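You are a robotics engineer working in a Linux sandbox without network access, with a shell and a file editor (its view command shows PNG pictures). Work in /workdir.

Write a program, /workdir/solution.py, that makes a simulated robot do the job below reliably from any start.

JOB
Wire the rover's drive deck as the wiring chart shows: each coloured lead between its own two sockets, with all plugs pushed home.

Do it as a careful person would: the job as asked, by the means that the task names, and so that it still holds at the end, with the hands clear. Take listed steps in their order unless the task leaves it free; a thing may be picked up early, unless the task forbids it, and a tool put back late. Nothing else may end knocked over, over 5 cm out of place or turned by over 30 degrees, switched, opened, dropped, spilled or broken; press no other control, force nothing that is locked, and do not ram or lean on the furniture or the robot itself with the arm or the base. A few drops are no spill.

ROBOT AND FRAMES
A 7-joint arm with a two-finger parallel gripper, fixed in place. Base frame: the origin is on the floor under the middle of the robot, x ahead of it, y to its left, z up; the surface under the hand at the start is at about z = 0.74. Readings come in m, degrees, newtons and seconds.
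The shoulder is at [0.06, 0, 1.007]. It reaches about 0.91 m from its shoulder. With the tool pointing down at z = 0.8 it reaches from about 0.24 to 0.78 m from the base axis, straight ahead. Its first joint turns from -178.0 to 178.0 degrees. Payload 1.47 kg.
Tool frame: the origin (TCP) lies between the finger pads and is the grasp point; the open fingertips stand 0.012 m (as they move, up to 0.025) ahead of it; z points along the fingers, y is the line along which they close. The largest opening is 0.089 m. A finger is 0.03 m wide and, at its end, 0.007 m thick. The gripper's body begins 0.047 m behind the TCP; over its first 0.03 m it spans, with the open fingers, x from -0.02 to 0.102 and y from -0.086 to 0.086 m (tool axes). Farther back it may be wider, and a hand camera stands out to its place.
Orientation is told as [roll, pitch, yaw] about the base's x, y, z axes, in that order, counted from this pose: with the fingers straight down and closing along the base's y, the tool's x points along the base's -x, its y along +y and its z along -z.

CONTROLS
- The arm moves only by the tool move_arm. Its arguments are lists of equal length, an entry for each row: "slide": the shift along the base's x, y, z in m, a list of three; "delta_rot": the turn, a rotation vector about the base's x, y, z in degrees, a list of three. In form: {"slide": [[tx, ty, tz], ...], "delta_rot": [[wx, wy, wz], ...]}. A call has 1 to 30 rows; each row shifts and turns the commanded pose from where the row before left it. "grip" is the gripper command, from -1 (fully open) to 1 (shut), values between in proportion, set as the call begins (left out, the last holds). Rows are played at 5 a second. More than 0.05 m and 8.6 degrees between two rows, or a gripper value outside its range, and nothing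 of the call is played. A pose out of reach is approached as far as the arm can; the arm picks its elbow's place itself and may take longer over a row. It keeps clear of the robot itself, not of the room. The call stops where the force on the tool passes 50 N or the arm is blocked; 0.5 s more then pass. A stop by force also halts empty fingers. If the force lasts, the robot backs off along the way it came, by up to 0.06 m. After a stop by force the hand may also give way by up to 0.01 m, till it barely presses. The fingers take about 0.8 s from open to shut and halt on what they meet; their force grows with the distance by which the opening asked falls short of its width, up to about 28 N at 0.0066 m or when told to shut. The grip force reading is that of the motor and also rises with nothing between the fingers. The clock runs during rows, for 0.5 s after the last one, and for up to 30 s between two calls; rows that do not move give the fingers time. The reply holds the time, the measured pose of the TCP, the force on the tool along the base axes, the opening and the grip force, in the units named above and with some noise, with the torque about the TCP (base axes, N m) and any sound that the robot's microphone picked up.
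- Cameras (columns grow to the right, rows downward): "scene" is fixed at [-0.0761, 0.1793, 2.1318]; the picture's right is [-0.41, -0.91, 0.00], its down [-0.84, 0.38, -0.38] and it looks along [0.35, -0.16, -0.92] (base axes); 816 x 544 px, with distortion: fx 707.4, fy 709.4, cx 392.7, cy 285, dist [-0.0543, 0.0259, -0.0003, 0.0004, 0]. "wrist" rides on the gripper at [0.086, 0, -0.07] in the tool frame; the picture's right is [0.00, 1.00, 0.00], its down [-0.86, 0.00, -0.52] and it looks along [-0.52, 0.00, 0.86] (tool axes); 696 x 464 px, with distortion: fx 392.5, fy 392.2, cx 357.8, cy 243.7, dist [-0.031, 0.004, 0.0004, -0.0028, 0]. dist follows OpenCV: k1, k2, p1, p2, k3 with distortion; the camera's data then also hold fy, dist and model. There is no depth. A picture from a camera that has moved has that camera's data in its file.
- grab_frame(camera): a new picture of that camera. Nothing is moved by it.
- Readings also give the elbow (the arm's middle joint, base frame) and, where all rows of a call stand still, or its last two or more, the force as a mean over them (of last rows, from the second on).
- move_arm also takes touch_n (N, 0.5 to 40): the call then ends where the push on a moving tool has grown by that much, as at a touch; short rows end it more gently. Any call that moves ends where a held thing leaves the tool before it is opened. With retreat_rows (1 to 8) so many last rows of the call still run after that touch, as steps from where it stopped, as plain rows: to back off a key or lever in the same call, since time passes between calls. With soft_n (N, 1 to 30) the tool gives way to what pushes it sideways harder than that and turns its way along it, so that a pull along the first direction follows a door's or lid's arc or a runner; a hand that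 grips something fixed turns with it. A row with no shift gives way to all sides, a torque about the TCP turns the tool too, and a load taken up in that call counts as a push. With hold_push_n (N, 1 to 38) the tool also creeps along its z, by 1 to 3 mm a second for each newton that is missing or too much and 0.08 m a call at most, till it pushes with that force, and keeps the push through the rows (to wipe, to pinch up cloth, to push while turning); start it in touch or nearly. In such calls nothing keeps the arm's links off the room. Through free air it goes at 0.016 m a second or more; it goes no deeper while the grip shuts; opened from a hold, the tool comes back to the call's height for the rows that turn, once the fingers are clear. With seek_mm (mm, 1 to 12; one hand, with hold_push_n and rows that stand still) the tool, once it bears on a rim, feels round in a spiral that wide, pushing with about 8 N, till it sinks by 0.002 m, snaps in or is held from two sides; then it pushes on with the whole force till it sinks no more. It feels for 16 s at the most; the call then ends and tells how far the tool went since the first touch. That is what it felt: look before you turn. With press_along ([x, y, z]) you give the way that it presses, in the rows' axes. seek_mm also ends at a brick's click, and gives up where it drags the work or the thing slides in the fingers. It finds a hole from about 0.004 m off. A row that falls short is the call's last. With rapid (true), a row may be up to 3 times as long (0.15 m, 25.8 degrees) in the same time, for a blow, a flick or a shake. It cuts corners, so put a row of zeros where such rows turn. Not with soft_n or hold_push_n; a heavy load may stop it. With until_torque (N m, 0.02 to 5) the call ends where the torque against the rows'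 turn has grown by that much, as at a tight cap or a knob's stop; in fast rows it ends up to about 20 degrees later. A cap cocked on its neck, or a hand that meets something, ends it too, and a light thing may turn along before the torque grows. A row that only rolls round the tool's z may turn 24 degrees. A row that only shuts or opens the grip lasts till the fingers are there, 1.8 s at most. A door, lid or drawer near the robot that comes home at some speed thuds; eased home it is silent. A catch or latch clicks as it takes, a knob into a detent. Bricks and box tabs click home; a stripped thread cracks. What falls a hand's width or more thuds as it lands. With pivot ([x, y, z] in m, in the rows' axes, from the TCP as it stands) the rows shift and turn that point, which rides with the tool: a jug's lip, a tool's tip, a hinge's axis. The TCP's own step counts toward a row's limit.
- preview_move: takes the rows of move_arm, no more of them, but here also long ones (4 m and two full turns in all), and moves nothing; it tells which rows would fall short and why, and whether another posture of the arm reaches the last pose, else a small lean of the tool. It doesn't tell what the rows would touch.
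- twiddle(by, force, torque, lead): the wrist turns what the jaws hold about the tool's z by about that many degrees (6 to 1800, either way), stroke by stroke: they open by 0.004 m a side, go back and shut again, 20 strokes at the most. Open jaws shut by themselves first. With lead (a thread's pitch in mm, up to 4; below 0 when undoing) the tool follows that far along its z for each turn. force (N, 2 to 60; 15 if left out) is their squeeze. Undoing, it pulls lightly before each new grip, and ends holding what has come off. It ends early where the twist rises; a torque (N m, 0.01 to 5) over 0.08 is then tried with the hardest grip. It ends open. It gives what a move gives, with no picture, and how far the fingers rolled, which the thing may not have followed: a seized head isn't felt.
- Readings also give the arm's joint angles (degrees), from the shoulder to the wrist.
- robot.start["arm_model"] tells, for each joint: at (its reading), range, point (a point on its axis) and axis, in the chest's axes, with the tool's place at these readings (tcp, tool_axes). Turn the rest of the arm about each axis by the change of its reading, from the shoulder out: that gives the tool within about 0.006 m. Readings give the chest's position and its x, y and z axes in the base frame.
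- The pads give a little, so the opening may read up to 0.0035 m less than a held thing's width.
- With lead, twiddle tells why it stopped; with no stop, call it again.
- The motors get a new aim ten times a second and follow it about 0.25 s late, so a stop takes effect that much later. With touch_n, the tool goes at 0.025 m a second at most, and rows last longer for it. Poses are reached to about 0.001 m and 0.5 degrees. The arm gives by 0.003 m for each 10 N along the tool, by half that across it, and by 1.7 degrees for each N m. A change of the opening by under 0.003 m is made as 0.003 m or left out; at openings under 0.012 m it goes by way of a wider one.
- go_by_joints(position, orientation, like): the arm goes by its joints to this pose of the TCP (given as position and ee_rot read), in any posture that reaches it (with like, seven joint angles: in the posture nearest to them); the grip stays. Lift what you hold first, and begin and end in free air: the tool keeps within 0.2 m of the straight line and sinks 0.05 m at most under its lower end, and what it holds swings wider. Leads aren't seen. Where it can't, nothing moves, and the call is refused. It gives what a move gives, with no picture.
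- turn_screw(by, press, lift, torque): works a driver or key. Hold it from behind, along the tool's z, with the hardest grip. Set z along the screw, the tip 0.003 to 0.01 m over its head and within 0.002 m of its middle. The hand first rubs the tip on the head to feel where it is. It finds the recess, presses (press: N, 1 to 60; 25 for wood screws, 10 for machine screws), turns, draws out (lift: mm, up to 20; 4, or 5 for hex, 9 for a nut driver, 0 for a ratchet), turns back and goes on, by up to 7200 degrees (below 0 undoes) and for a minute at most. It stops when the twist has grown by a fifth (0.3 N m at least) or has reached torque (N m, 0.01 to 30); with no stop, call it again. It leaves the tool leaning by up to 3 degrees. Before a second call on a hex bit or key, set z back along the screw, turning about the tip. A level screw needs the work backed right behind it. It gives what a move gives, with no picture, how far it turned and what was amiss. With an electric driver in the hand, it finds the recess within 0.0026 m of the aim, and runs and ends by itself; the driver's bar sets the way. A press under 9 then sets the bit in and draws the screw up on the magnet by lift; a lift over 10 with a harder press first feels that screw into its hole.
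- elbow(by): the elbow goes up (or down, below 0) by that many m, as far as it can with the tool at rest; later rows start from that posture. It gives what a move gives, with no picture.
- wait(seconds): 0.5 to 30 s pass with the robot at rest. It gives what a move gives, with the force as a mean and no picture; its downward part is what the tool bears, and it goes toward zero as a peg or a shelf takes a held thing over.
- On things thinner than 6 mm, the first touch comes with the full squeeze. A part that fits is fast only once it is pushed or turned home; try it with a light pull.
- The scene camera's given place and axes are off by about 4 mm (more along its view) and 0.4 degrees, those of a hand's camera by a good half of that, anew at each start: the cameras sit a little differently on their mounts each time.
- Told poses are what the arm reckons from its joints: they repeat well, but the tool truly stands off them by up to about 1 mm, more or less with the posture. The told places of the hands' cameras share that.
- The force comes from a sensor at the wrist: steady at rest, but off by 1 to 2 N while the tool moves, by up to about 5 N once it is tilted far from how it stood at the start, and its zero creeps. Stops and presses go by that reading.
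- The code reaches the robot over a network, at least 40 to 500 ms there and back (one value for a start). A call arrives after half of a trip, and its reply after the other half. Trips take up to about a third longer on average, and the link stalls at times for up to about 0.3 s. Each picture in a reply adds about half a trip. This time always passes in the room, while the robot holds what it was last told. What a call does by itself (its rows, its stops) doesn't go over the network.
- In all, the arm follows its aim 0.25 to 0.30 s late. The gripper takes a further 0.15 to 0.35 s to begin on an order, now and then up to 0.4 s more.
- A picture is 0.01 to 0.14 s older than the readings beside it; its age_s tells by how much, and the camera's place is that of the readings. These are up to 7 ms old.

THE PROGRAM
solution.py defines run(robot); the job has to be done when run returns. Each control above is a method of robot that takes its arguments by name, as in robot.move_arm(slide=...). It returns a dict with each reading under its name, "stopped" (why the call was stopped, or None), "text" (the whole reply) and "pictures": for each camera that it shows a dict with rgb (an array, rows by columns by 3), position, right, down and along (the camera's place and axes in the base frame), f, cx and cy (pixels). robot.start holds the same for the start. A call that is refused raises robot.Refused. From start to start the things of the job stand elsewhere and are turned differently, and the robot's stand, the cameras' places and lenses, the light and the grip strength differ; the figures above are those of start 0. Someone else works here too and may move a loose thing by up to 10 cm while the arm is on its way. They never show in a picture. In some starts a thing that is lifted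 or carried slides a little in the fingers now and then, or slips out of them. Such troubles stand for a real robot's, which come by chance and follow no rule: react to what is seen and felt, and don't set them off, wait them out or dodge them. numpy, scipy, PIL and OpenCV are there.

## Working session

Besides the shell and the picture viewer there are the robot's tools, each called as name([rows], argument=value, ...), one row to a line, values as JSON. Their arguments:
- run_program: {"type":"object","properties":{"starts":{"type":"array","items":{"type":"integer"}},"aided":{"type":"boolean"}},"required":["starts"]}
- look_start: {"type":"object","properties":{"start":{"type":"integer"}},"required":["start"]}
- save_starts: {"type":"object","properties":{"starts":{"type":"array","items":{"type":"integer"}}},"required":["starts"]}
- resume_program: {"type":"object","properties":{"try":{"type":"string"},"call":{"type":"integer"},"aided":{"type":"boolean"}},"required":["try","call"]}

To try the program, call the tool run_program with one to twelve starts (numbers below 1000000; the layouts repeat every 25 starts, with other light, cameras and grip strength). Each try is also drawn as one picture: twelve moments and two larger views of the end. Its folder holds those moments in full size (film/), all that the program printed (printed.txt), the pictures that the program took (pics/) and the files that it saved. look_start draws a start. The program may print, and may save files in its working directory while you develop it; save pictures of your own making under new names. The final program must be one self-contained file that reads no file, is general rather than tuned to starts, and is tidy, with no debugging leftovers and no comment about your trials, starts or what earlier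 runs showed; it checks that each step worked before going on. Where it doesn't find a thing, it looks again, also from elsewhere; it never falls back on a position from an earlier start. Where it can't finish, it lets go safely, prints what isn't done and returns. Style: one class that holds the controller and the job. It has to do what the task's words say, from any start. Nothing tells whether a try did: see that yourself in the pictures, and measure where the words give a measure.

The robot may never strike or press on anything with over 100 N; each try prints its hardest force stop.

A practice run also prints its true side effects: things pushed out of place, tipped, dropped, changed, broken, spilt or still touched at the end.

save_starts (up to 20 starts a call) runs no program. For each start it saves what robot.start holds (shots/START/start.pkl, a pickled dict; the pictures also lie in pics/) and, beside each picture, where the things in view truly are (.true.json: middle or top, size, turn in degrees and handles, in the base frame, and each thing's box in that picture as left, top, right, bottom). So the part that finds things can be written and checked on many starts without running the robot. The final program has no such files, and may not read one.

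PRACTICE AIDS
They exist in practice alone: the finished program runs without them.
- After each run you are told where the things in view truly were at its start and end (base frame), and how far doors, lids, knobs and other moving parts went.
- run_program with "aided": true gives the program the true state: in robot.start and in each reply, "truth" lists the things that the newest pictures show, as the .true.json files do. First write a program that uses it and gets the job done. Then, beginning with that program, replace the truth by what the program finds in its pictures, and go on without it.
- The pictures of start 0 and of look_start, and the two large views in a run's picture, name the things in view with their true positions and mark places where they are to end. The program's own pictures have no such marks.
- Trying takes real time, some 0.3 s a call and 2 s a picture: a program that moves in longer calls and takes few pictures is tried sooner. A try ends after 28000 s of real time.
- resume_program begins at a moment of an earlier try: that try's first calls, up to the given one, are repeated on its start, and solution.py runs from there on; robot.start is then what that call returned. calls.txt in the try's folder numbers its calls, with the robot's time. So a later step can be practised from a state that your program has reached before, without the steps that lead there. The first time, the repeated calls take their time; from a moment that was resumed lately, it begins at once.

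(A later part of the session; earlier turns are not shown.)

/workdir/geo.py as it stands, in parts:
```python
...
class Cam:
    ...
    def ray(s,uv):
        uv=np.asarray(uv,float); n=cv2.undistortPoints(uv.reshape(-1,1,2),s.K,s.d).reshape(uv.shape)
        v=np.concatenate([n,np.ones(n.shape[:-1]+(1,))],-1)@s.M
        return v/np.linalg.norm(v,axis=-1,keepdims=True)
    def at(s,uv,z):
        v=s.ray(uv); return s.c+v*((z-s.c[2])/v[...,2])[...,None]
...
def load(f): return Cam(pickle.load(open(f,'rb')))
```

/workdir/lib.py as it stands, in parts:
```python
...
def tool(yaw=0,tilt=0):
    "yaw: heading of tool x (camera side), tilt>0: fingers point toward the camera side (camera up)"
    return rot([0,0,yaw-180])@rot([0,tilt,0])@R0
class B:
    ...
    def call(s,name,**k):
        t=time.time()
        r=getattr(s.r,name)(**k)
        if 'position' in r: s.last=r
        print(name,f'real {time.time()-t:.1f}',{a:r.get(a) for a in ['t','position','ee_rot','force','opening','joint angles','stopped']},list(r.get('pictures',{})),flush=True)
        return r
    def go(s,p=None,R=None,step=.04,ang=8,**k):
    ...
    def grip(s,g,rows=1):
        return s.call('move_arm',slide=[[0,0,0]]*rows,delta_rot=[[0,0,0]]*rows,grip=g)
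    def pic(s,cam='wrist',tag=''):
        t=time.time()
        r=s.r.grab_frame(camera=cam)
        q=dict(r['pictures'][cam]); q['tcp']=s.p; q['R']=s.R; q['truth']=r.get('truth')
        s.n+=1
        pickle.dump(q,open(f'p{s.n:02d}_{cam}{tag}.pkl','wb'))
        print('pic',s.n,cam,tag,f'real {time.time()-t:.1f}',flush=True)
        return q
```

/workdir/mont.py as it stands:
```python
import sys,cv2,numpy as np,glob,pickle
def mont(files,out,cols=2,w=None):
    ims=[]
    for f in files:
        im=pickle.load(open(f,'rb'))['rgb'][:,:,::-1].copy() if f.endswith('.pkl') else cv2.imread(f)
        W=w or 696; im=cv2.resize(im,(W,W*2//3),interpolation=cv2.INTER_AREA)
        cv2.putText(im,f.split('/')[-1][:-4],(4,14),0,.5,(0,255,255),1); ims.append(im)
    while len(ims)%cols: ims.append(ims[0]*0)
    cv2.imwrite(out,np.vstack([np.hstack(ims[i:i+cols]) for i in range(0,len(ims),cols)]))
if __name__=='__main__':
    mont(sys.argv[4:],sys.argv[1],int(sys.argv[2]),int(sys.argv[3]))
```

View /workdir/v/a.png

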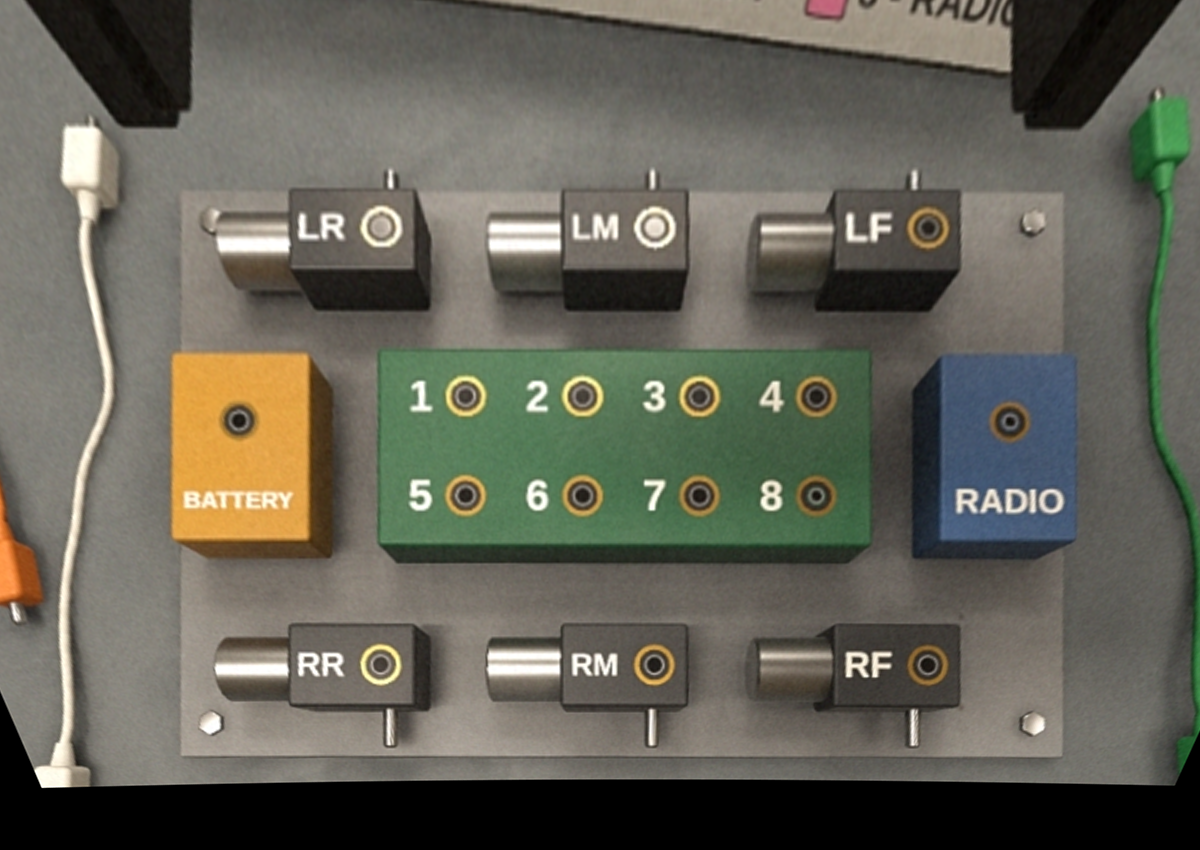

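View /workdir/v/b.png

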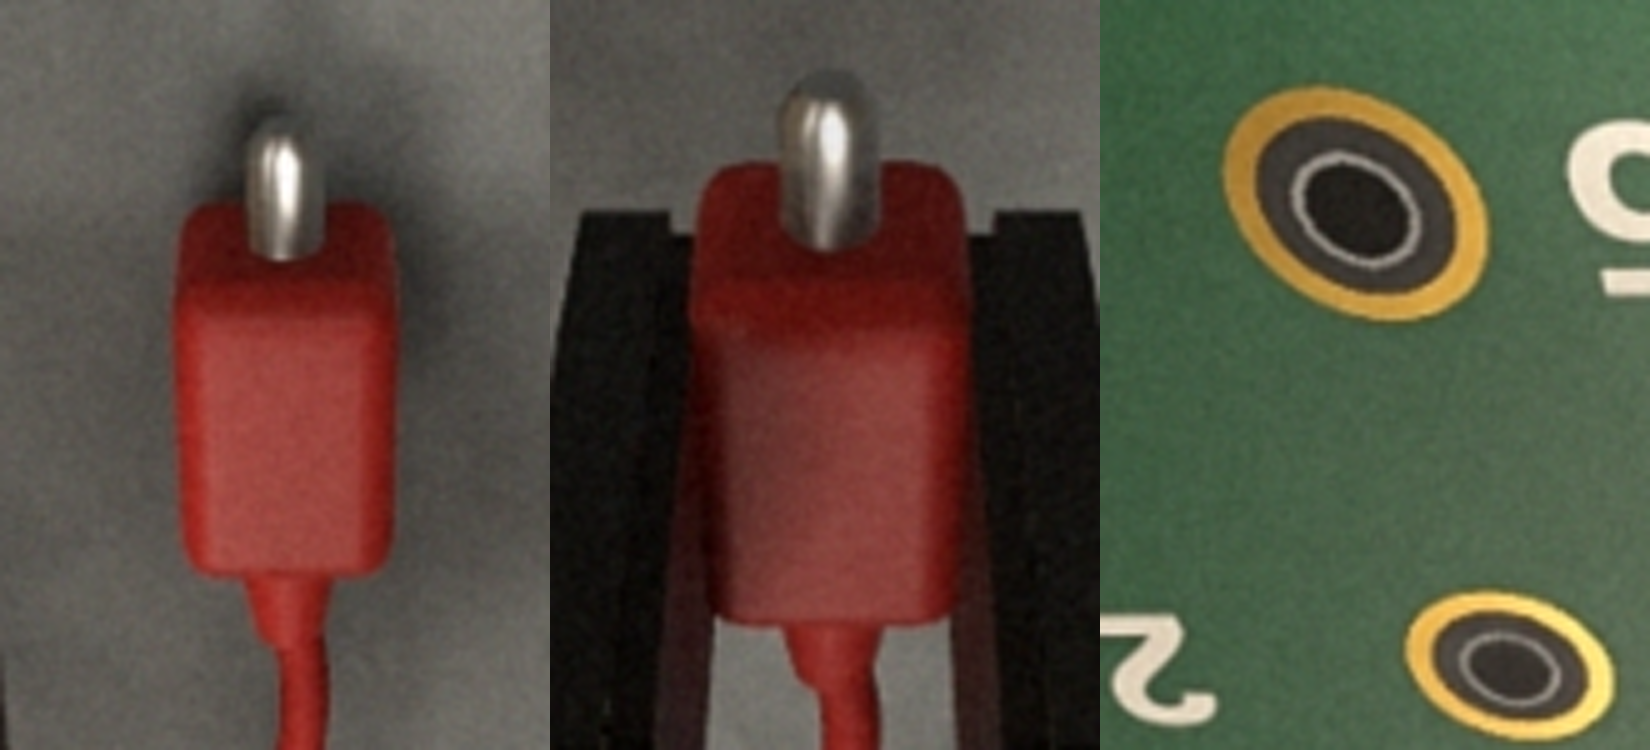

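```bash
cd /workdir; python3 -c "
from geo import *
import glob
np.set_printoptions(precision=4,suppress=True)
R='runs/004_start10/'
C={int(f.split('/')[-1][1:3]):load(f) for f in glob.glob(R+'p*.pkl')}
def z(x,y,x0,y0): return np.array([x0+(x+.5)/5-.5,y0+(y+.5)/5-.5])
c=C[9]
for n,p,h in [('tip',z(287,112,300,190),.7495),('pinbase',z(287,262,300,190),.7505),('frontbottom',z(287,203,300,190),.7405),('topfront',z(287,300,300,190),.7555),('topback',z(287,575,300,190),.7555),('relief',z(290,650,300,190),.750),('l',z(175,320,300,190),.754),('r',z(398,320,300,190),.754),('pl',z(247,200,300,190),.748),('pr',z(325,200,300,190),.748)]:
    print(n,c.at(p,h))
for i in (12,14,16):
    print(C[i].q['tcp'],[t for t in C[i].q['truth'] if t['name'].startswith('red')])
for i in C:
    if C[i].rgb.shape[0]==464: print(i,C[i].q['R'].T@(C[i].c-C[i].q['tcp']),(C[i].M@C[i].q['R'])[2])
c=C[12]; Rt=c.q['R']; 
def toolpt(uv,y):
    v=Rt.T@c.ray(np.array(uv,float)); o=Rt.T@(c.c-c.q['tcp']); return o+v*(y-o[1])/v[1]
print('finger tip',toolpt((307,283),-.015),toolpt((406,283),.015))
print(Rt.T@c.ray(np.array((357,283.))))
c=C[8];Rt=c.q['R']; print(toolpt((185,313),-.0455),toolpt((527,313),.0455),toolpt((209,384),-.0445),toolpt((503,384),.0445))
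"
R=runs/004_start10; python3 mont.py v/a.png 2 816 $R/p{13,15,17}_scene.pkl $R/p14_wrist.pkl
```

```text
tip [0.372  0.3133 0.7495]
pinbase [0.3832 0.3146 0.7505]
frontbottom [0.384  0.3147 0.7405]
topfront [0.3832 0.3146 0.7555]
topback [0.4073 0.3175 0.7555]
relief [0.4196 0.3192 0.75  ]
l [0.3867 0.3072 0.754 ]
r [0.3849 0.3226 0.754 ]
pl [0.3799 0.3114 0.748 ]
pr [0.3793 0.3168 0.748 ]
[0.4015 0.3163 0.8498] [{'name': 'red lead', 'centre': [0.526, 0.332, 0.789], 'corners': [[0.634, 0.346, 0.753], [0.419, 0.319, 0.83], [0.419, 0.319, 0.83], [0.634, 0.346, 0.753]], 'top_z': 0.83}, {'name': 'red plug', 'centre': [0.398, 0.316, 0.83], 'size': [0.016, 0.016, 0.046], 'yaw': -83.0, 'tilt': 90, 'foot_top_z': [0.822, 0.838]}, {'name': 'red plug', 'centre': [0.655, 0.349, 0.75], 'size': [0.016, 0.016, 0.046], 'yaw': -81.0, 'tilt': 81, 'foot_top_z': [0.739, 0.761]}]
[0.5    0.3165 1.0606] [{'name': 'red lead', 'centre': [0.583, 0.326, 0.953], 'corners': [[0.628, 0.331, 0.846], [0.517, 0.319, 1.041], [0.517, 0.319, 1.041], [0.628, 0.331, 0.846]], 'top_z': 1.041}, {'name': 'red plug', 'centre': [0.496, 0.316, 1.04], 'size': [0.016, 0.016, 0.046], 'yaw': -83.0, 'tilt': 90, 'foot_top_z': [1.032, 1.048]}, {'name': 'red plug', 'centre': [0.634, 0.333, 0.826], 'size': [0.016, 0.016, 0.046], 'yaw': -87.0, 'tilt': 17, 'foot_top_z': [0.801, 0.85]}]
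[0.5001 0.3161 1.0598] [{'name': 'red lead', 'centre': [0.575, 0.324, 0.981], 'corners': [[0.586, 0.33, 0.949], [0.526, 0.32, 1.058], [0.526, 0.32, 1.058], [0.591, 0.322, 0.877]], 'top_z': 1.067}, {'name': 'red plug', 'centre': [0.511, 0.318, 1.043], 'size': [0.016, 0.016, 0.046], 'yaw': -83.0, 'tilt': 45, 'foot_top_z': [1.021, 1.065]}, {'name': 'red plug', 'centre': [0.59, 0.325, 0.847], 'size': [0.016, 0.016, 0.046], 'yaw': -93.0, 'tilt': 2, 'foot_top_z': [0.824, 0.87]}]
1 [ 0.0865  0.0007 -0.0692] [-0.5174  0.0006  0.8558]
7 [ 0.0869  0.0005 -0.0697] [-0.5175  0.0025  0.8557]
6 [ 0.0866  0.0008 -0.0692] [-0.5171 -0.0002  0.8559]
12 [ 0.086   0.0009 -0.0692] [-0.5186  0.0009  0.855 ]
14 [ 0.0862  0.0005 -0.069 ] [-0.5188  0.0012  0.8549]
4 [ 0.0871  0.0005 -0.0693] [-0.5178  0.0021  0.8555]
9 [ 0.0862  0.0006 -0.0691] [-0.5172  0.0008  0.8559]
11 [ 0.0862  0.0009 -0.0691] [-0.5172  0.0012  0.8559]
10 [ 0.087   0.0001 -0.0691] [-0.5183  0.0008  0.8552]
8 [ 0.0861  0.0007 -0.0694] [-0.5179  0.0017  0.8555]
5 [ 0.0867  0.0004 -0.07  ] [-0.517   0.0002  0.856 ]
16 [ 0.0869  0.0012 -0.07  ] [-0.5172 -0.0015  0.8559]
2 [ 0.0873  0.001  -0.0695] [-0.518   0.0005  0.8554]
finger tip [ 0.0112 -0.015   0.0302] [0.0172 0.015  0.0221]
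[-0.6013 -0.0013  0.799 ]
[ 0.0159 -0.0455  0.0108] [0.0173 0.0455 0.0088] [-0.0122 -0.0445  0.0103] [-0.0104  0.0445  0.0085]
```

View /workdir/v/a.png

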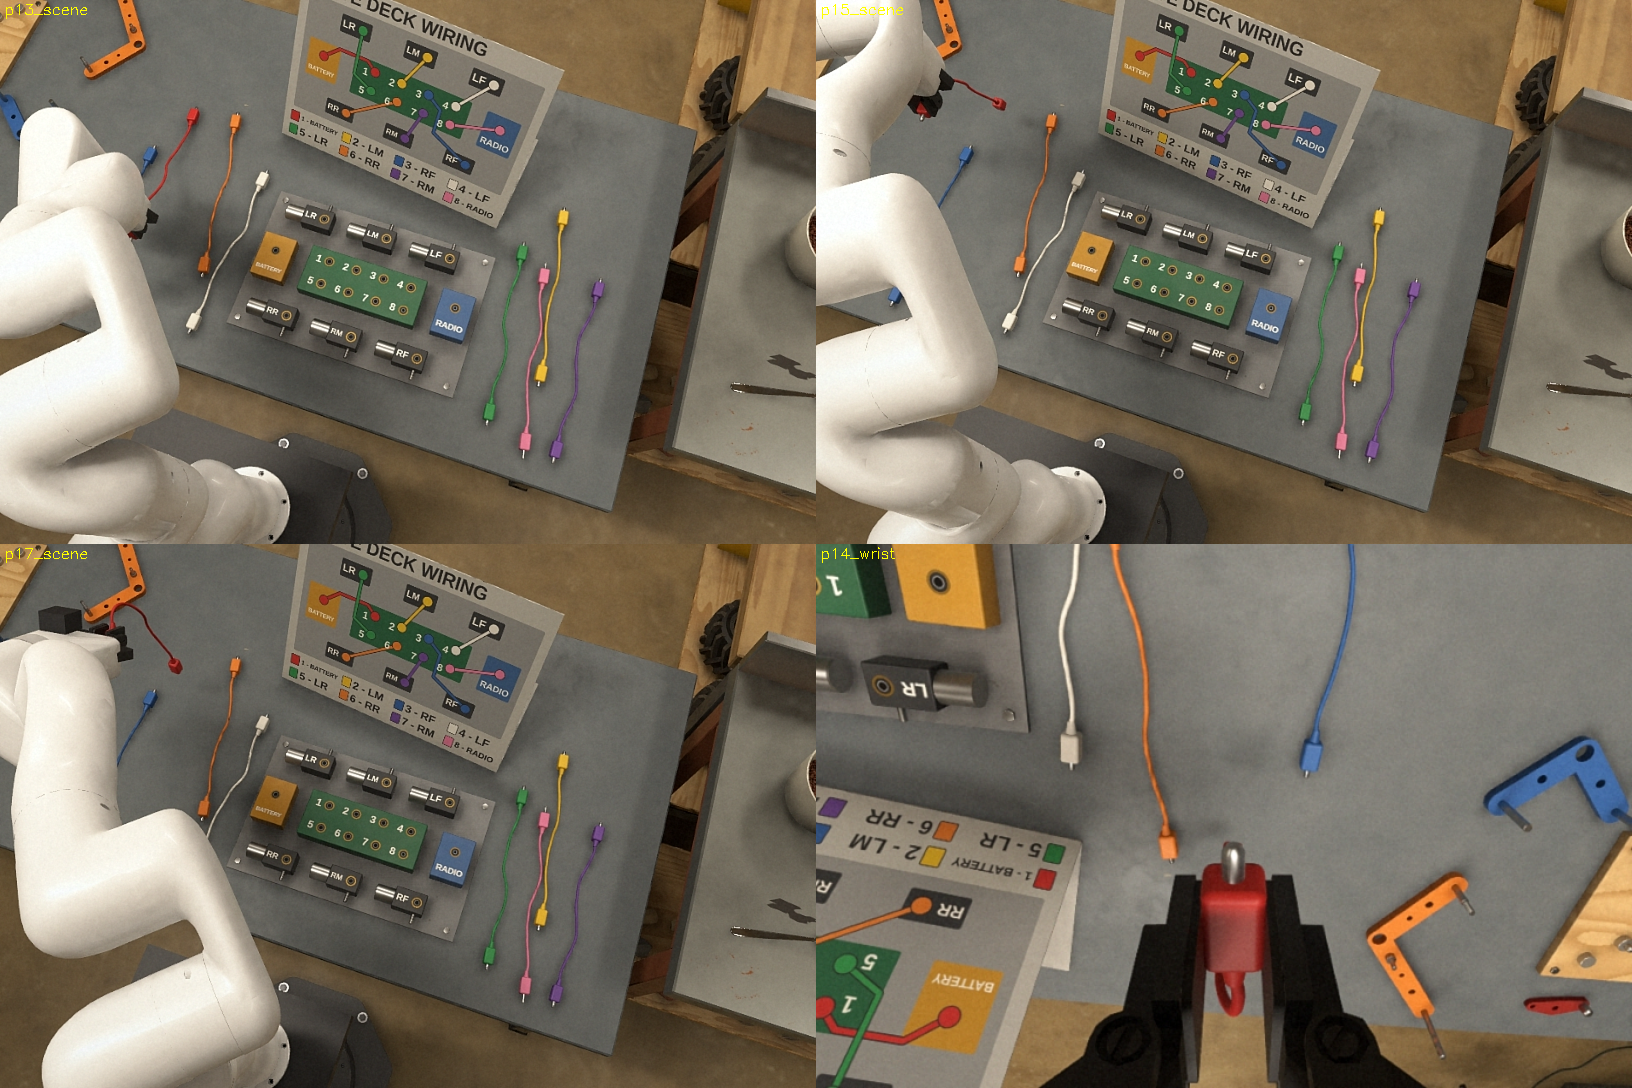

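```bash
cd /workdir; python3 - <<'E'
s=open('lib.py').read()
s=s.replace("""print(name,f'real {time.time()-t:.1f}',{a:r.get(a) for a in ['t','position','ee_rot','force','opening','joint angles','stopped']},list(r.get('pictures',{})),flush=True)""",
"""print(name[:4],f'{time.time()-t:.0f}s',*[r.get(a) for a in ['position','ee_rot','force','moment','opening','grip_force']],np.round(r.get('joint angles',[])).astype(int).tolist(),r.get('stopped') or '',[l for l in r['text'].split('\\n') if 'sound' in l or 'heard' in l or 'click' in l] or '',flush=True)""")
s=s.replace("""q=dict(r['pictures'][cam]); q['tcp']""","""if 'position' in r: s.last=r
        q=dict(r['pictures'][cam]); q['tcp']""")
s=s.replace("""print('pic',s.n,cam,tag,f'real {time.time()-t:.1f}',flush=True)""","""print('pic',s.n,cam,tag,[(x['centre'],x.get('yaw'),x.get('tilt')) for x in (r.get('truth') or []) if x['name']==s.watch+' plug'],flush=True)""")
s=s.replace("s.n=0","s.n=0; s.watch='red'")
open('lib.py','w').write(s)
E
cat > solution.py <<'E'
import sys,os
sys.path.insert(0,'/workdir')
from lib import *
def run(robot):
    b=B(robot)
    th=np.radians(30); yaw=187
    a=np.array([np.cos(np.radians(yaw)),np.sin(np.radians(yaw)),0]); c=np.array([.398,.316,.748])
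    tip=c+.023*a
    R=tool(yaw,60)
    tipt=np.array([-.015+.029*np.sin(th)+.007*np.cos(th),0,.0245+.029*np.cos(th)-.007*np.sin(th)])
    p=tip-R@tipt
    b.go(p+[0,0,.15],R,grip=0.25); b.pic('scene')
    b.go(p+[0,0,.03],R); b.pic()
    b.go(p,R,touch_n=5); b.pic()
    b.grip(1); b.pic();b.pic('scene')
    b.go(p+[0,0,.12]); b.pic()
    R=tool(180,-30)
    sock=np.array([.4525+.002,.1056,.774])
    p=sock-R@tipt
    b.go([.40,.2,.95],R); b.pic()
    b.go(p+[0,0,.04],R); b.pic()
    b.go(p+[0,0,.005],R); b.grip(1,3); b.pic(); b.pic('scene')
    for i in range(22):
        r=b.call('move_arm',slide=[[0,0,-.001],[0,0,0],[0,0,0]],delta_rot=[[0,0,0]]*3)
        if r['force'][2]>40: break
    print(r['text'])
    b.pic()
E
```

```text
(no output)
```

run_program(starts=[10], aided=true)

```text
start 10: the program ran to its end; ended at 45 s after 42 calls; force stops 0; side effects: drive red lead a is still touched; picture: runs/005_start10/film.png
truly, at the start (base frame, m): red lead middle [0.534, 0.334, 0.744]; red plug middle [0.398, 0.316, 0.748], turned -83.0 degrees; red plug middle [0.669, 0.351, 0.748], turned -83.0 degrees; yellow lead middle [0.538, -0.353, 0.744]; yellow plug middle [0.402, -0.368, 0.748], turned -87.0 degrees; yellow plug middle [0.674, -0.335, 0.748], turned -83.0 degrees; blue lead middle [0.422, 0.393, 0.744]; blue plug middle [0.285, 0.395, 0.748], turned -91.0 degrees; blue plug middle [0.559, 0.391, 0.748], turned -91.0 degrees; white lead middle [0.44, 0.188, 0.744]; white plug middle [0.303, 0.194, 0.748], turned -93.0 degrees; white plug middle [0.577, 0.182, 0.748], turned -93.0 degrees; green lead middle [0.453, -0.295, 0.744]; green plug middle [0.317, -0.306, 0.748], turned -86.0 degrees; green plug middle [0.59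, -0.284, 0.748], turned -86.0 degrees; orange lead middle [0.534, 0.244, 0.744]
truly, at the end (base frame, m): red lead middle [0.521, 0.131, 0.799]; red plug middle [0.455, 0.105, 0.786], turned -90.0 degrees; red plug middle [0.511, 0.214, 0.749], turned -41.0 degrees; yellow lead middle [0.538, -0.353, 0.744]; yellow plug middle [0.402, -0.368, 0.748], turned -87.0 degrees; yellow plug middle [0.674, -0.335, 0.748], turned -83.0 degrees; blue lead middle [0.422, 0.393, 0.744]; blue plug middle [0.285, 0.395, 0.748], turned -91.0 degrees; blue plug middle [0.559, 0.391, 0.748], turned -91.0 degrees; white lead middle [0.44, 0.188, 0.744]; white plug middle [0.577, 0.182, 0.748], turned -93.0 degrees; green lead middle [0.453, -0.295, 0.744]; green plug middle [0.317, -0.306, 0.748], turned -86.0 degrees; green plug middle [0.59, -0.284, 0.748], turned -86.0 degrees; orange lead middle [0.534, 0.244, 0.744]; orange plug middle [0.4, 0.217, 0.748], turned -79.0 degrees
3, 153, -102, 3, -73]  
move 2s [0.436, 0.1052, 0.8142] [-0.3, -30.0, 0.5] [0.0, -0.6, 4.0] [0.08, -0.06, 0.04] 0.0159 27.8 [-6, -2, 13, 153, -103, 3, -72]  
move 1s [0.4361, 0.1052, 0.814] [-0.3, -30.0, 0.5] [-0.6, -0.8, 5.1] [0.07, -0.06, 0.03] 0.0159 27.7 [-6, -2, 13, 153, -103, 3, -71]  
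move 2s [0.4363, 0.105, 0.8135] [-0.2, -30.1, 0.5] [0.2, -0.6, 5.6] [0.07, -0.06, 0.02] 0.0159 27.7 [-6, -2, 13, 153, -104, 3, -70]  
move 2s [0.4364, 0.1052, 0.8132] [-0.4, -30.2, 0.4] [-0.7, -1.8, 7.7] [0.02, -0.07, 0.01] 0.0159 28.0 [-6, -2, 13, 153, -104, 4, -70]  
move 2s [0.4367, 0.1053, 0.8122] [-0.3, -30.2, 0.5] [-2.1, -1.2, 9.4] [0.08, -0.03, 0.03] 0.0159 28.2 [-6, -2, 13, 152, -105, 3, -69]  
move 1s [0.4367, 0.1053, 0.8121] [-0.3, -30.2, 0.5] [-2.3, -1.0, 11.3] [0.06, -0.04, 0.03] 0.0159 27.9 [-6, -2, 13, 152, -106, 3, -68]  
move 2s [0.4366, 0.1053, 0.8117] [-0.3, -30.3, 0.5] [-2.9, -1.4, 12.2] [0.1, -0.09, 0.05] 0.0159 27.5 [-6, -1, 13, 152, -106, 4, -68]  
move 1s [0.4363, 0.1054, 0.8117] [-0.3, -30.4, 0.5] [-3.9, -1.5, 13.7] [0.07, -0.06, 0.03] 0.0159 27.6 [-6, -1, 13, 152, -107, 4, -67]  
move 2s [0.4363, 0.1054, 0.8113] [-0.3, -30.4, 0.5] [-5.3, -1.9, 16.7] [0.09, -0.08, 0.05] 0.0159 27.9 [-6, -1, 13, 152, -108, 4, -66]  
move 2s [0.4363, 0.1054, 0.8108] [-0.3, -30.5, 0.5] [-5.3, -1.6, 17.7] [0.07, -0.1, 0.03] 0.0159 28.0 [-6, -1, 13, 152, -108, 4, -66]  
move 2s [0.4363, 0.1054, 0.8104] [-0.3, -30.6, 0.5] [-6.3, -1.6, 20.4] [0.05, -0.08, 0.03] 0.0159 27.9 [-6, -1, 13, 152, -109, 4, -65]  
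move 1s [0.4362, 0.1053, 0.8104] [-0.3, -30.6, 0.5] [-6.6, -1.7, 21.0] [0.06, -0.11, 0.03] 0.0159 27.7 [-6, -1, 13, 152, -109, 4, -65]  
move 2s [0.4362, 0.1052, 0.8099] [-0.3, -30.7, 0.5] [-7.4, -1.7, 22.5] [0.04, -0.11, 0.01] 0.0159 28.0 [-6, -1, 13, 152, -110, 4, -64]  
move 2s [0.4363, 0.1052, 0.8061] [-0.3, -30.5, 0.5] [-4.9, -1.7, 16.3] [0.09, -0.09, 0.01] 0.0159 28.1 [-6, 0, 13, 151, -111, 4, -62]  ['heard: snap']
t: 44.6
position: [0.4363, 0.1052, 0.8061]
ee_rot: [-0.3, -30.5, 0.5]
force: [-4.9, -1.7, 16.3]
mean force: [-4.95, -1.56, 16.86]
moment: [0.09, -0.09, 0.01]
opening: 0.0159
grip_force: 28.1
joint angles: [-5.7, 0.0, 13.4, 151.3, -111.3, 4.2, -62.4]
elbow: [0.1122, 0.0071, 1.3]
joints allow a turn about the tool's z of: [230.0, -110.0]
chest position: [-0.0002, -0.0001, 1.007]
chest axes: [[1.0, 0.0, 0.0004], [0.0, 1.0, 0.0001], [-0.0004, -0.0001, 1.0]]
heard: snap
pic 11 wrist  [([0.455, 0.105, 0.786], -90.0, 1), ([0.511, 0.214, 0.749], -41.0, 87)]
```

```bash
cd /workdir; R=runs/005_start10; head -36 $R/printed.txt; python3 mont.py v/a.png 3 600 $R/p0{1,3,4,5,7,8,9}_*.pkl $R/p1{0,1}_*.pkl
```

```text
move 2s [0.4179, 0.3181, 0.9156] [0.2, 60.0, 7.4] [-0.9, 1.2, -0.7] [-0.1, 0.0, 0.18] 0.0333 0.0 [28, 56, 3, 52, 23, 127, -152]  
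pic 1 scene  [([0.398, 0.316, 0.748], -83.0, 90), ([0.669, 0.351, 0.748], -83.0, 90)]
move 1s [0.4167, 0.3184, 0.796] [-0.1, 60.1, 6.6] [-0.8, 1.6, -0.3] [-0.13, -0.02, 0.23] 0.0333 0.0 [30, 64, 1, 56, 22, 116, -157]  
pic 2 wrist  [([0.398, 0.316, 0.748], -83.0, 90), ([0.669, 0.351, 0.748], -83.0, 90)]
move 1s [0.4179, 0.3188, 0.7667] [0.0, 60.1, 7.1] [-0.6, 2.0, -0.2] [-0.15, -0.02, 0.29] 0.0333 0.0 [30, 68, 1, 54, 21, 114, -158]  
pic 3 wrist  [([0.398, 0.316, 0.748], -83.0, 90), ([0.669, 0.351, 0.748], -83.0, 90)]
move 1s [0.418, 0.3187, 0.7668] [-0.1, 60.1, 7.1] [-0.8, 2.2, 0.0] [-0.15, -0.04, 0.3] 0.0159 27.8 [30, 68, 1, 54, 21, 114, -158]  
pic 4 wrist  [([0.398, 0.316, 0.748], -82.0, 90), ([0.669, 0.351, 0.748], -83.0, 90)]
pic 5 scene  [([0.398, 0.316, 0.748], -82.0, 90)]
move 2s [0.4177, 0.3174, 0.8859] [-0.2, 60.1, 6.9] [-0.9, 1.8, 0.0] [-0.13, -0.1, 0.26] 0.0159 28.1 [29, 57, 1, 54, 23, 124, -154]  
pic 6 wrist  [([0.398, 0.315, 0.868], -82.0, 90)]
move 6s [0.3998, 0.201, 0.9495] [0.2, -30.0, -0.1] [0.2, -0.6, -0.4] [0.09, 0.05, 0.03] 0.0159 27.5 [31, -28, 5, 156, -30, 31, -122]  
pic 7 wrist  [([0.418, 0.201, 0.929], -90.0, 1), ([0.497, 0.232, 0.767], -72.0, 7)]
move 3s [0.4366, 0.1051, 0.8564] [0.1, -30.4, -0.2] [0.6, -0.4, -0.8] [0.04, 0.04, 0.02] 0.0159 27.7 [4, -14, 4, 162, -60, 4, -112]  
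pic 8 wrist  [([0.455, 0.105, 0.837], -90.0, 1), ([0.505, 0.214, 0.754], -42.0, 58)]
move 2s [0.4363, 0.1052, 0.8222] [-0.2, -29.9, 0.5] [0.5, -0.3, 0.0] [0.04, 0.07, 0.02] 0.0159 27.5 [-7, -4, 13, 155, -94, 2, -80]  
move 1s [0.4358, 0.1052, 0.8222] [-0.3, -29.8, 0.5] [0.2, -0.6, 0.0] [0.08, 0.04, 0.04] 0.0159 27.5 [-7, -4, 13, 155, -94, 2, -80]  
pic 9 wrist  [([0.455, 0.105, 0.802], -90.0, 1), ([0.51, 0.214, 0.75], -40.0, 82)]
pic 10 scene  [([0.455, 0.105, 0.802], -90.0, 1), ([0.51, 0.214, 0.75], -40.0, 82)]
move 2s [0.4362, 0.1051, 0.8211] [-0.3, -29.8, 0.5] [0.2, -0.7, -0.3] [0.09, 0.02, 0.04] 0.0159 27.6 [-7, -4, 13, 154, -95, 2, -79]  
move 1s [0.436, 0.1053, 0.8201] [-0.3, -29.8, 0.5] [0.7, -0.7, -0.1] [0.11, 0.09, 0.05] 0.0159 28.3 [-7, -4, 13, 154, -96, 2, -78]  
move 1s [0.4358, 0.1051, 0.8189] [-0.3, -29.8, 0.5] [0.8, -0.8, -0.2] [0.12, 0.11, 0.06] 0.0159 27.8 [-6, -4, 13, 154, -97, 3, -77]  
move 1s [0.4359, 0.105, 0.818] [-0.3, -29.8, 0.5] [0.8, -0.7, -0.2] [0.1, 0.11, 0.05] 0.0159 27.8 [-6, -3, 13, 154, -98, 3, -76]  
move 2s [0.4361, 0.1051, 0.8169] [-0.3, -29.8, 0.5] [0.6, -0.7, 0.0] [0.09, 0.09, 0.03] 0.0159 28.1 [-6, -3, 13, 154, -99, 3, -75]  
move 2s [0.437, 0.1057, 0.8158] [-0.3, -29.8, 0.5] [0.4, -0.7, 0.0] [0.09, 0.07, 0.05] 0.0159 27.8 [-6, -2, 13, 153, -100, 3, -74]  
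move 2s [0.4361, 0.1051, 0.8153] [-0.3, -29.9, 0.5] [0.3, -0.5, 1.4] [0.09, 0.0, 0.05] 0.0159 27.7 [-6, -2, 13, 153, -101, 3, -73]  
move 2s [0.436, 0.1051, 0.8149] [-0.3, -29.9, 0.5] [0.4, -0.4, 2.4] [0.07, -0.01, 0.04] 0.0159 28.0 [-6, -2, 13, 153, -102, 3, -73]  
move 2s [0.436, 0.1052, 0.8142] [-0.3, -30.0, 0.5] [0.0, -0.6, 4.0] [0.08, -0.06, 0.04] 0.0159 27.8 [-6, -2, 13, 153, -103, 3, -72]  
move 1s [0.4361, 0.1052, 0.814] [-0.3, -30.0, 0.5] [-0.6, -0.8, 5.1] [0.07, -0.06, 0.03] 0.0159 27.7 [-6, -2, 13, 153, -103, 3, -71]  
move 2s [0.4363, 0.105, 0.8135] [-0.2, -30.1, 0.5] [0.2, -0.6, 5.6] [0.07, -0.06, 0.02] 0.0159 27.7 [-6, -2, 13, 153, -104, 3, -70]  
move 2s [0.4364, 0.1052, 0.8132] [-0.4, -30.2, 0.4] [-0.7, -1.8, 7.7] [0.02, -0.07, 0.01] 0.0159 28.0 [-6, -2, 13, 153, -104, 4, -70]  
move 2s [0.4367, 0.1053, 0.8122] [-0.3, -30.2, 0.5] [-2.1, -1.2, 9.4] [0.08, -0.03, 0.03] 0.0159 28.2 [-6, -2, 13, 152, -105, 3, -69]  
move 1s [0.4367, 0.1053, 0.8121] [-0.3, -30.2, 0.5] [-2.3, -1.0, 11.3] [0.06, -0.04, 0.03] 0.0159 27.9 [-6, -2, 13, 152, -106, 3, -68]  
move 2s [0.4366, 0.1053, 0.8117] [-0.3, -30.3, 0.5] [-2.9, -1.4, 12.2] [0.1, -0.09, 0.05] 0.0159 27.5 [-6, -1, 13, 152, -106, 4, -68]  
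move 1s [0.4363, 0.1054, 0.8117] [-0.3, -30.4, 0.5] [-3.9, -1.5, 13.7] [0.07, -0.06, 0.03] 0.0159 27.6 [-6, -1, 13, 152, -107, 4, -67]  
move 2s [0.4363, 0.1054, 0.8113] [-0.3, -30.4, 0.5] [-5.3, -1.9, 16.7] [0.09, -0.08, 0.05] 0.0159 27.9 [-6, -1, 13, 152, -108, 4, -66]  
```

View /workdir/v/a.png

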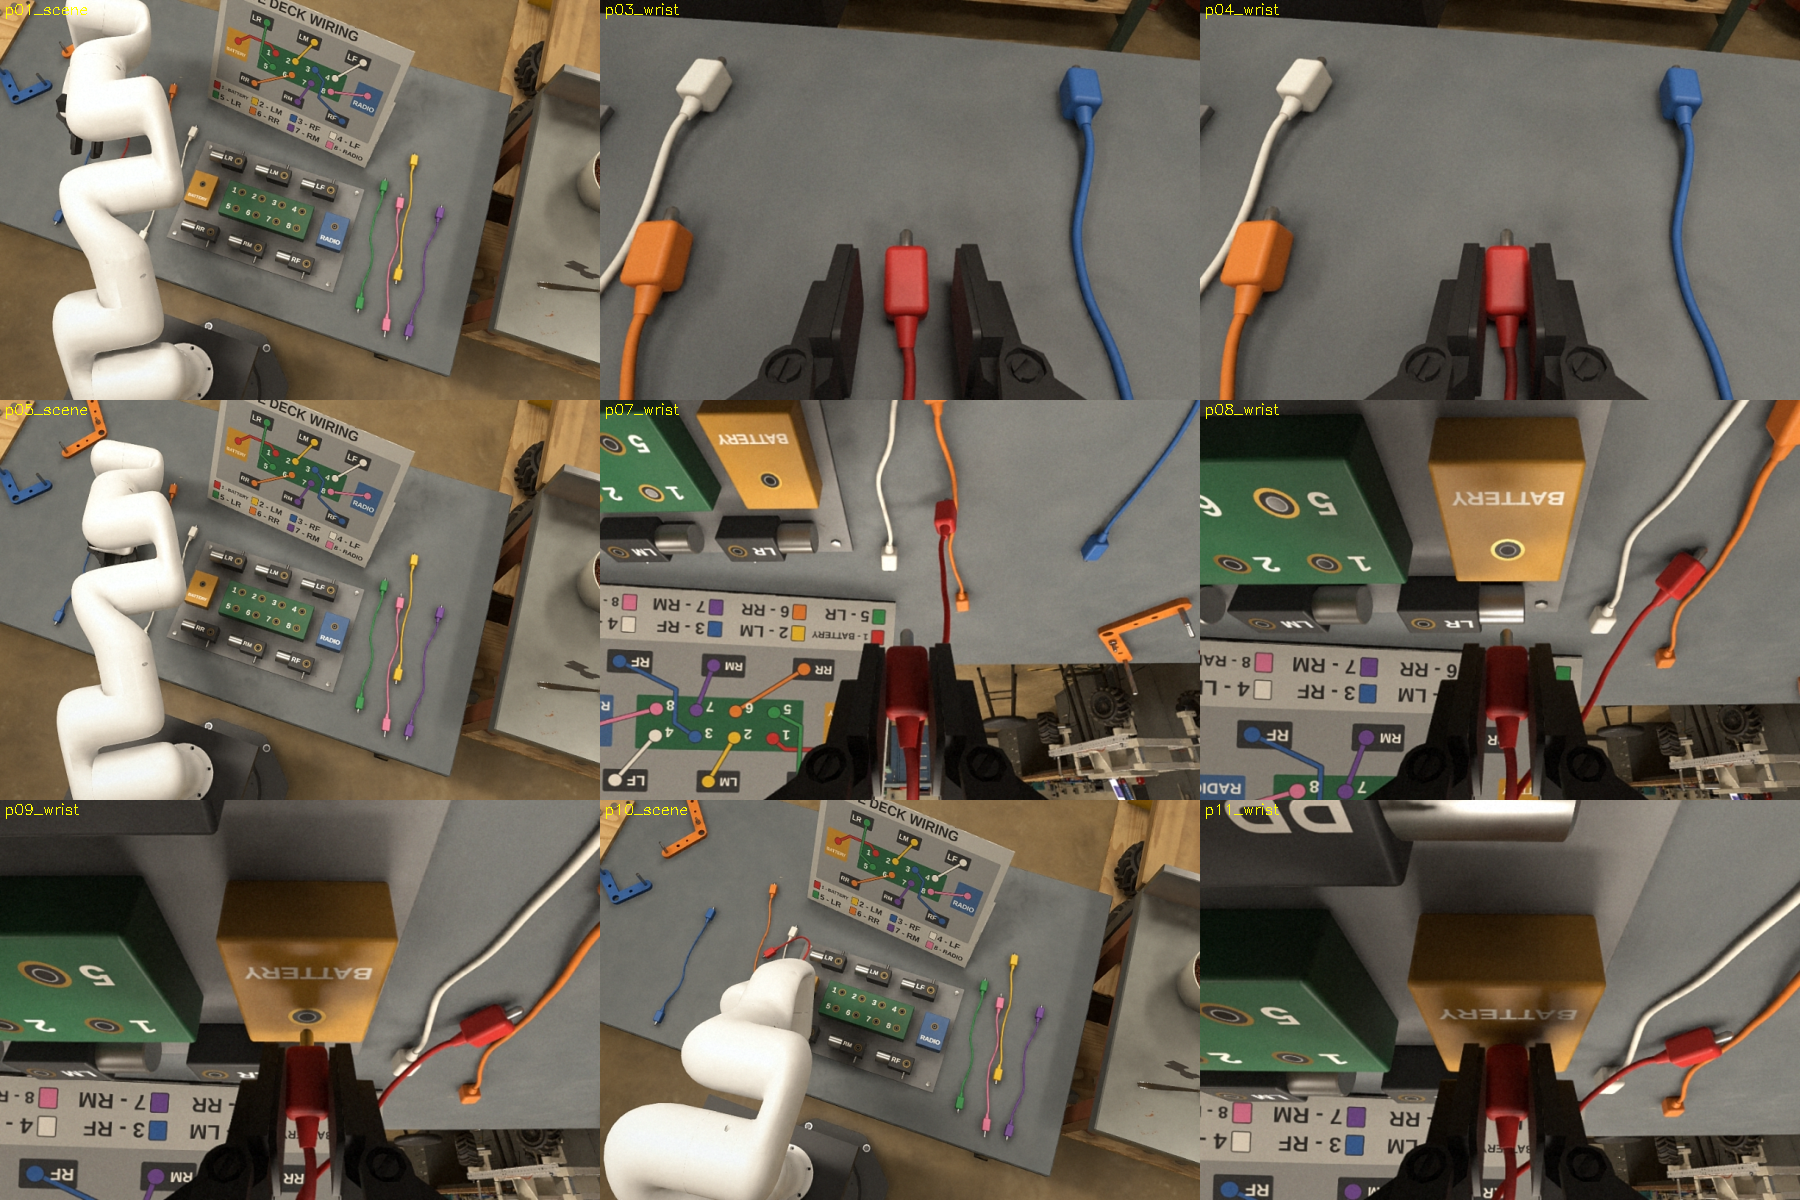

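```bash
cd /workdir; cat > solution.py <<'E'
import sys,os
sys.path.insert(0,'/workdir')
from lib import *
def run(robot):
    b=B(robot)
    th=np.radians(45); yaw=187
    a=np.array([np.cos(np.radians(yaw)),np.sin(np.radians(yaw)),0]); c=np.array([.398,.316,.748])
    tip=c+.023*a
    R=tool(yaw,45)
    al=.031
    tipt=np.array([-.015+al*np.sin(th)+.0065*np.cos(th),0,.0245+al*np.cos(th)-.0065*np.sin(th)])
    print(tipt)
    p=tip-R@tipt
    b.go(p+[0,0,.1],R,grip=0.3)
    b.go(p+[0,0,.01],R)
    b.go(p,R,touch_n=5)
    b.grip(1); b.pic()
    b.go(p+[0,0,.12]); 
    R=tool(270,0)
    p=np.array([.44,.1315+.006,.775-.006])-R@tipt
    b.go(p+[0,0,.1],R)
    b.go(p,R); b.pic()
    for g in (.55,.62,.64,.645,.65,.655):
        pass
    for i in range(16):
        r=b.call('move_arm',slide=[[0,-.002,0],[0,0,0],[0,0,0]],delta_rot=[[0,0,0]]*3)
        if i%4==3: b.pic()
        if np.linalg.norm(r['force'])>40: break
    b.go(b.p+[0,.01,.02]); b.pic()
    for g in (.6,.65,.66,.68,.7,1,.66,1,.65,1,.645):
        if g>.6: 
            print(g); b.grip(g,4)
    b.pic()
E
```

```text
(no output)
```

run_program(starts=[10], aided=true)

```text
start 10: the program ran to its end; ended at 52 s after 42 calls; force stops 0; side effects: none; picture: runs/006_start10/film.png
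truly, at the start (base frame, m): red lead middle [0.534, 0.334, 0.744]; red plug middle [0.398, 0.316, 0.748], turned -83.0 degrees; red plug middle [0.669, 0.351, 0.748], turned -83.0 degrees; yellow lead middle [0.538, -0.353, 0.744]; yellow plug middle [0.402, -0.368, 0.748], turned -87.0 degrees; yellow plug middle [0.674, -0.335, 0.748], turned -83.0 degrees; blue lead middle [0.422, 0.393, 0.744]; blue plug middle [0.285, 0.395, 0.748], turned -91.0 degrees; blue plug middle [0.559, 0.391, 0.748], turned -91.0 degrees; white lead middle [0.44, 0.188, 0.744]; white plug middle [0.303, 0.194, 0.748], turned -93.0 degrees; white plug middle [0.577, 0.182, 0.748], turned -93.0 degrees; green lead middle [0.453, -0.295, 0.744]; green plug middle [0.317, -0.306, 0.748], turned -86.0 degrees; green plug middle [0.59, -0.284, 0.748], turned -86.0 degrees; orange lead middle [0.534, 0.244, 0.744]
truly, at the end (base frame, m): red lead middle [0.445, 0.241, 0.75]; red plug middle [0.377, 0.129, 0.755], turned -12.0 degrees; red plug middle [0.555, 0.312, 0.748], turned -70.0 degrees; yellow lead middle [0.538, -0.353, 0.744]; yellow plug middle [0.402, -0.368, 0.748], turned -87.0 degrees; yellow plug middle [0.674, -0.335, 0.748], turned -83.0 degrees; blue lead middle [0.422, 0.393, 0.744]; blue plug middle [0.285, 0.395, 0.748], turned -91.0 degrees; blue plug middle [0.559, 0.391, 0.748], turned -91.0 degrees; white lead middle [0.44, 0.188, 0.744]; white plug middle [0.303, 0.194, 0.748], turned -93.0 degrees; white plug middle [0.577, 0.182, 0.748], turned -93.0 degrees; green lead middle [0.453, -0.295, 0.744]; green plug middle [0.317, -0.306, 0.748], turned -86.0 degrees; green plug middle [0.59, -0.284, 0.748], turned -86.0 degrees; orange lead middle [0.534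, 0.244, 0.744]
0.07, -0.01] 0.0159 27.8 [-30, 118, 134, 121, -90, 146, -176]  
pic 5 wrist  [([0.43, 0.154, 0.879], -12.0, 52), ([0.565, 0.311, 0.755], -52.0, 53)]
move 2s [0.4311, 0.1509, 0.9059] [4.4, 6.2, 78.3] [-0.1, 0.2, -0.2] [-0.02, -0.01, 0.01] 0.0159 27.7 [-30, 118, 134, 121, -90, 146, -175]  
move 2s [0.4308, 0.1487, 0.9056] [4.4, 6.2, 78.3] [0.0, 0.2, -0.6] [-0.03, 0.01, 0.0] 0.0159 28.0 [-30, 118, 134, 122, -90, 146, -176]  
move 1s [0.4307, 0.1487, 0.9056] [4.4, 6.2, 78.3] [0.1, 0.3, -0.6] [-0.04, 0.02, 0.0] 0.0159 27.6 [-30, 118, 134, 122, -90, 146, -176]  
move 2s [0.43, 0.1473, 0.9057] [4.4, 6.2, 77.8] [0.1, 0.2, -0.4] [-0.04, 0.01, 0.0] 0.0159 27.7 [-30, 118, 134, 122, -89, 146, -175]  
pic 6 wrist  [([0.429, 0.149, 0.88], -13.0, 52), ([0.561, 0.308, 0.755], -50.0, 53)]
move 1s [0.4306, 0.1575, 0.9254] [4.5, 6.3, 77.8] [-0.4, 0.3, -0.6] [-0.04, -0.04, 0.0] 0.0159 27.5 [-31, 112, 132, 119, -85, 143, -173]  
pic 7 wrist  [([0.429, 0.159, 0.9], -13.0, 52), ([0.552, 0.302, 0.757], -50.0, 43)]
0.65
move 3s [0.4304, 0.157, 0.9258] [4.4, 6.2, 78.1] [0.0, 0.3, -0.1] [-0.03, 0.0, 0.0] 0.0153 0.1 [-31, 112, 132, 119, -85, 143, -174]  ['heard: thud']
0.66
move 1s [0.4304, 0.157, 0.9258] [4.4, 6.2, 78.1] [-0.1, 0.2, -0.2] [-0.03, -0.01, 0.0] 0.0153 0.0 [-31, 112, 132, 119, -85, 143, -174]  
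0.68
move 1s [0.4304, 0.157, 0.9258] [4.4, 6.2, 78.1] [0.1, 0.3, -0.2] [-0.04, 0.03, -0.01] 0.0153 0.1 [-31, 112, 132, 119, -85, 143, -174]  
0.7
move 1s [0.4304, 0.157, 0.9258] [4.4, 6.2, 78.1] [0.0, 0.3, -0.2] [-0.05, 0.01, 0.0] 0.012 0.0 [-31, 112, 132, 119, -85, 143, -174]  
1
move 1s [0.4304, 0.157, 0.9258] [4.4, 6.2, 78.1] [0.0, 0.3, -0.2] [-0.05, 0.01, 0.0] 0.0 21.6 [-31, 112, 132, 119, -85, 143, -174]  
0.66
move 1s [0.4304, 0.157, 0.9258] [4.4, 6.2, 78.1] [0.1, 0.3, -0.1] [-0.04, 0.01, 0.0] 0.0147 0.0 [-31, 112, 132, 119, -85, 143, -174]  
1
move 1s [0.4304, 0.157, 0.9258] [4.4, 6.2, 78.1] [0.0, 0.3, -0.2] [-0.04, 0.01, 0.0] 0.0 22.8 [-31, 112, 132, 119, -85, 143, -174]  
0.65
move 1s [0.4304, 0.157, 0.9258] [4.4, 6.2, 78.1] [0.0, 0.3, -0.2] [-0.04, 0.01, -0.01] 0.0159 0.1 [-31, 112, 132, 119, -85, 143, -174]  
1
move 1s [0.4304, 0.157, 0.9258] [4.4, 6.2, 78.1] [0.0, 0.2, -0.2] [-0.03, 0.01, -0.01] 0.0 23.0 [-31, 112, 132, 119, -85, 143, -174]  
0.645
move 1s [0.4304, 0.157, 0.9258] [4.4, 6.2, 78.1] [0.1, 0.3, -0.2] [-0.04, 0.03, -0.01] 0.0159 0.2 [-31, 112, 132, 119, -85, 143, -174]  
pic 8 wrist  [([0.377, 0.129, 0.755], -12.0, 82), ([0.555, 0.312, 0.748], -70.0, 90)]
```

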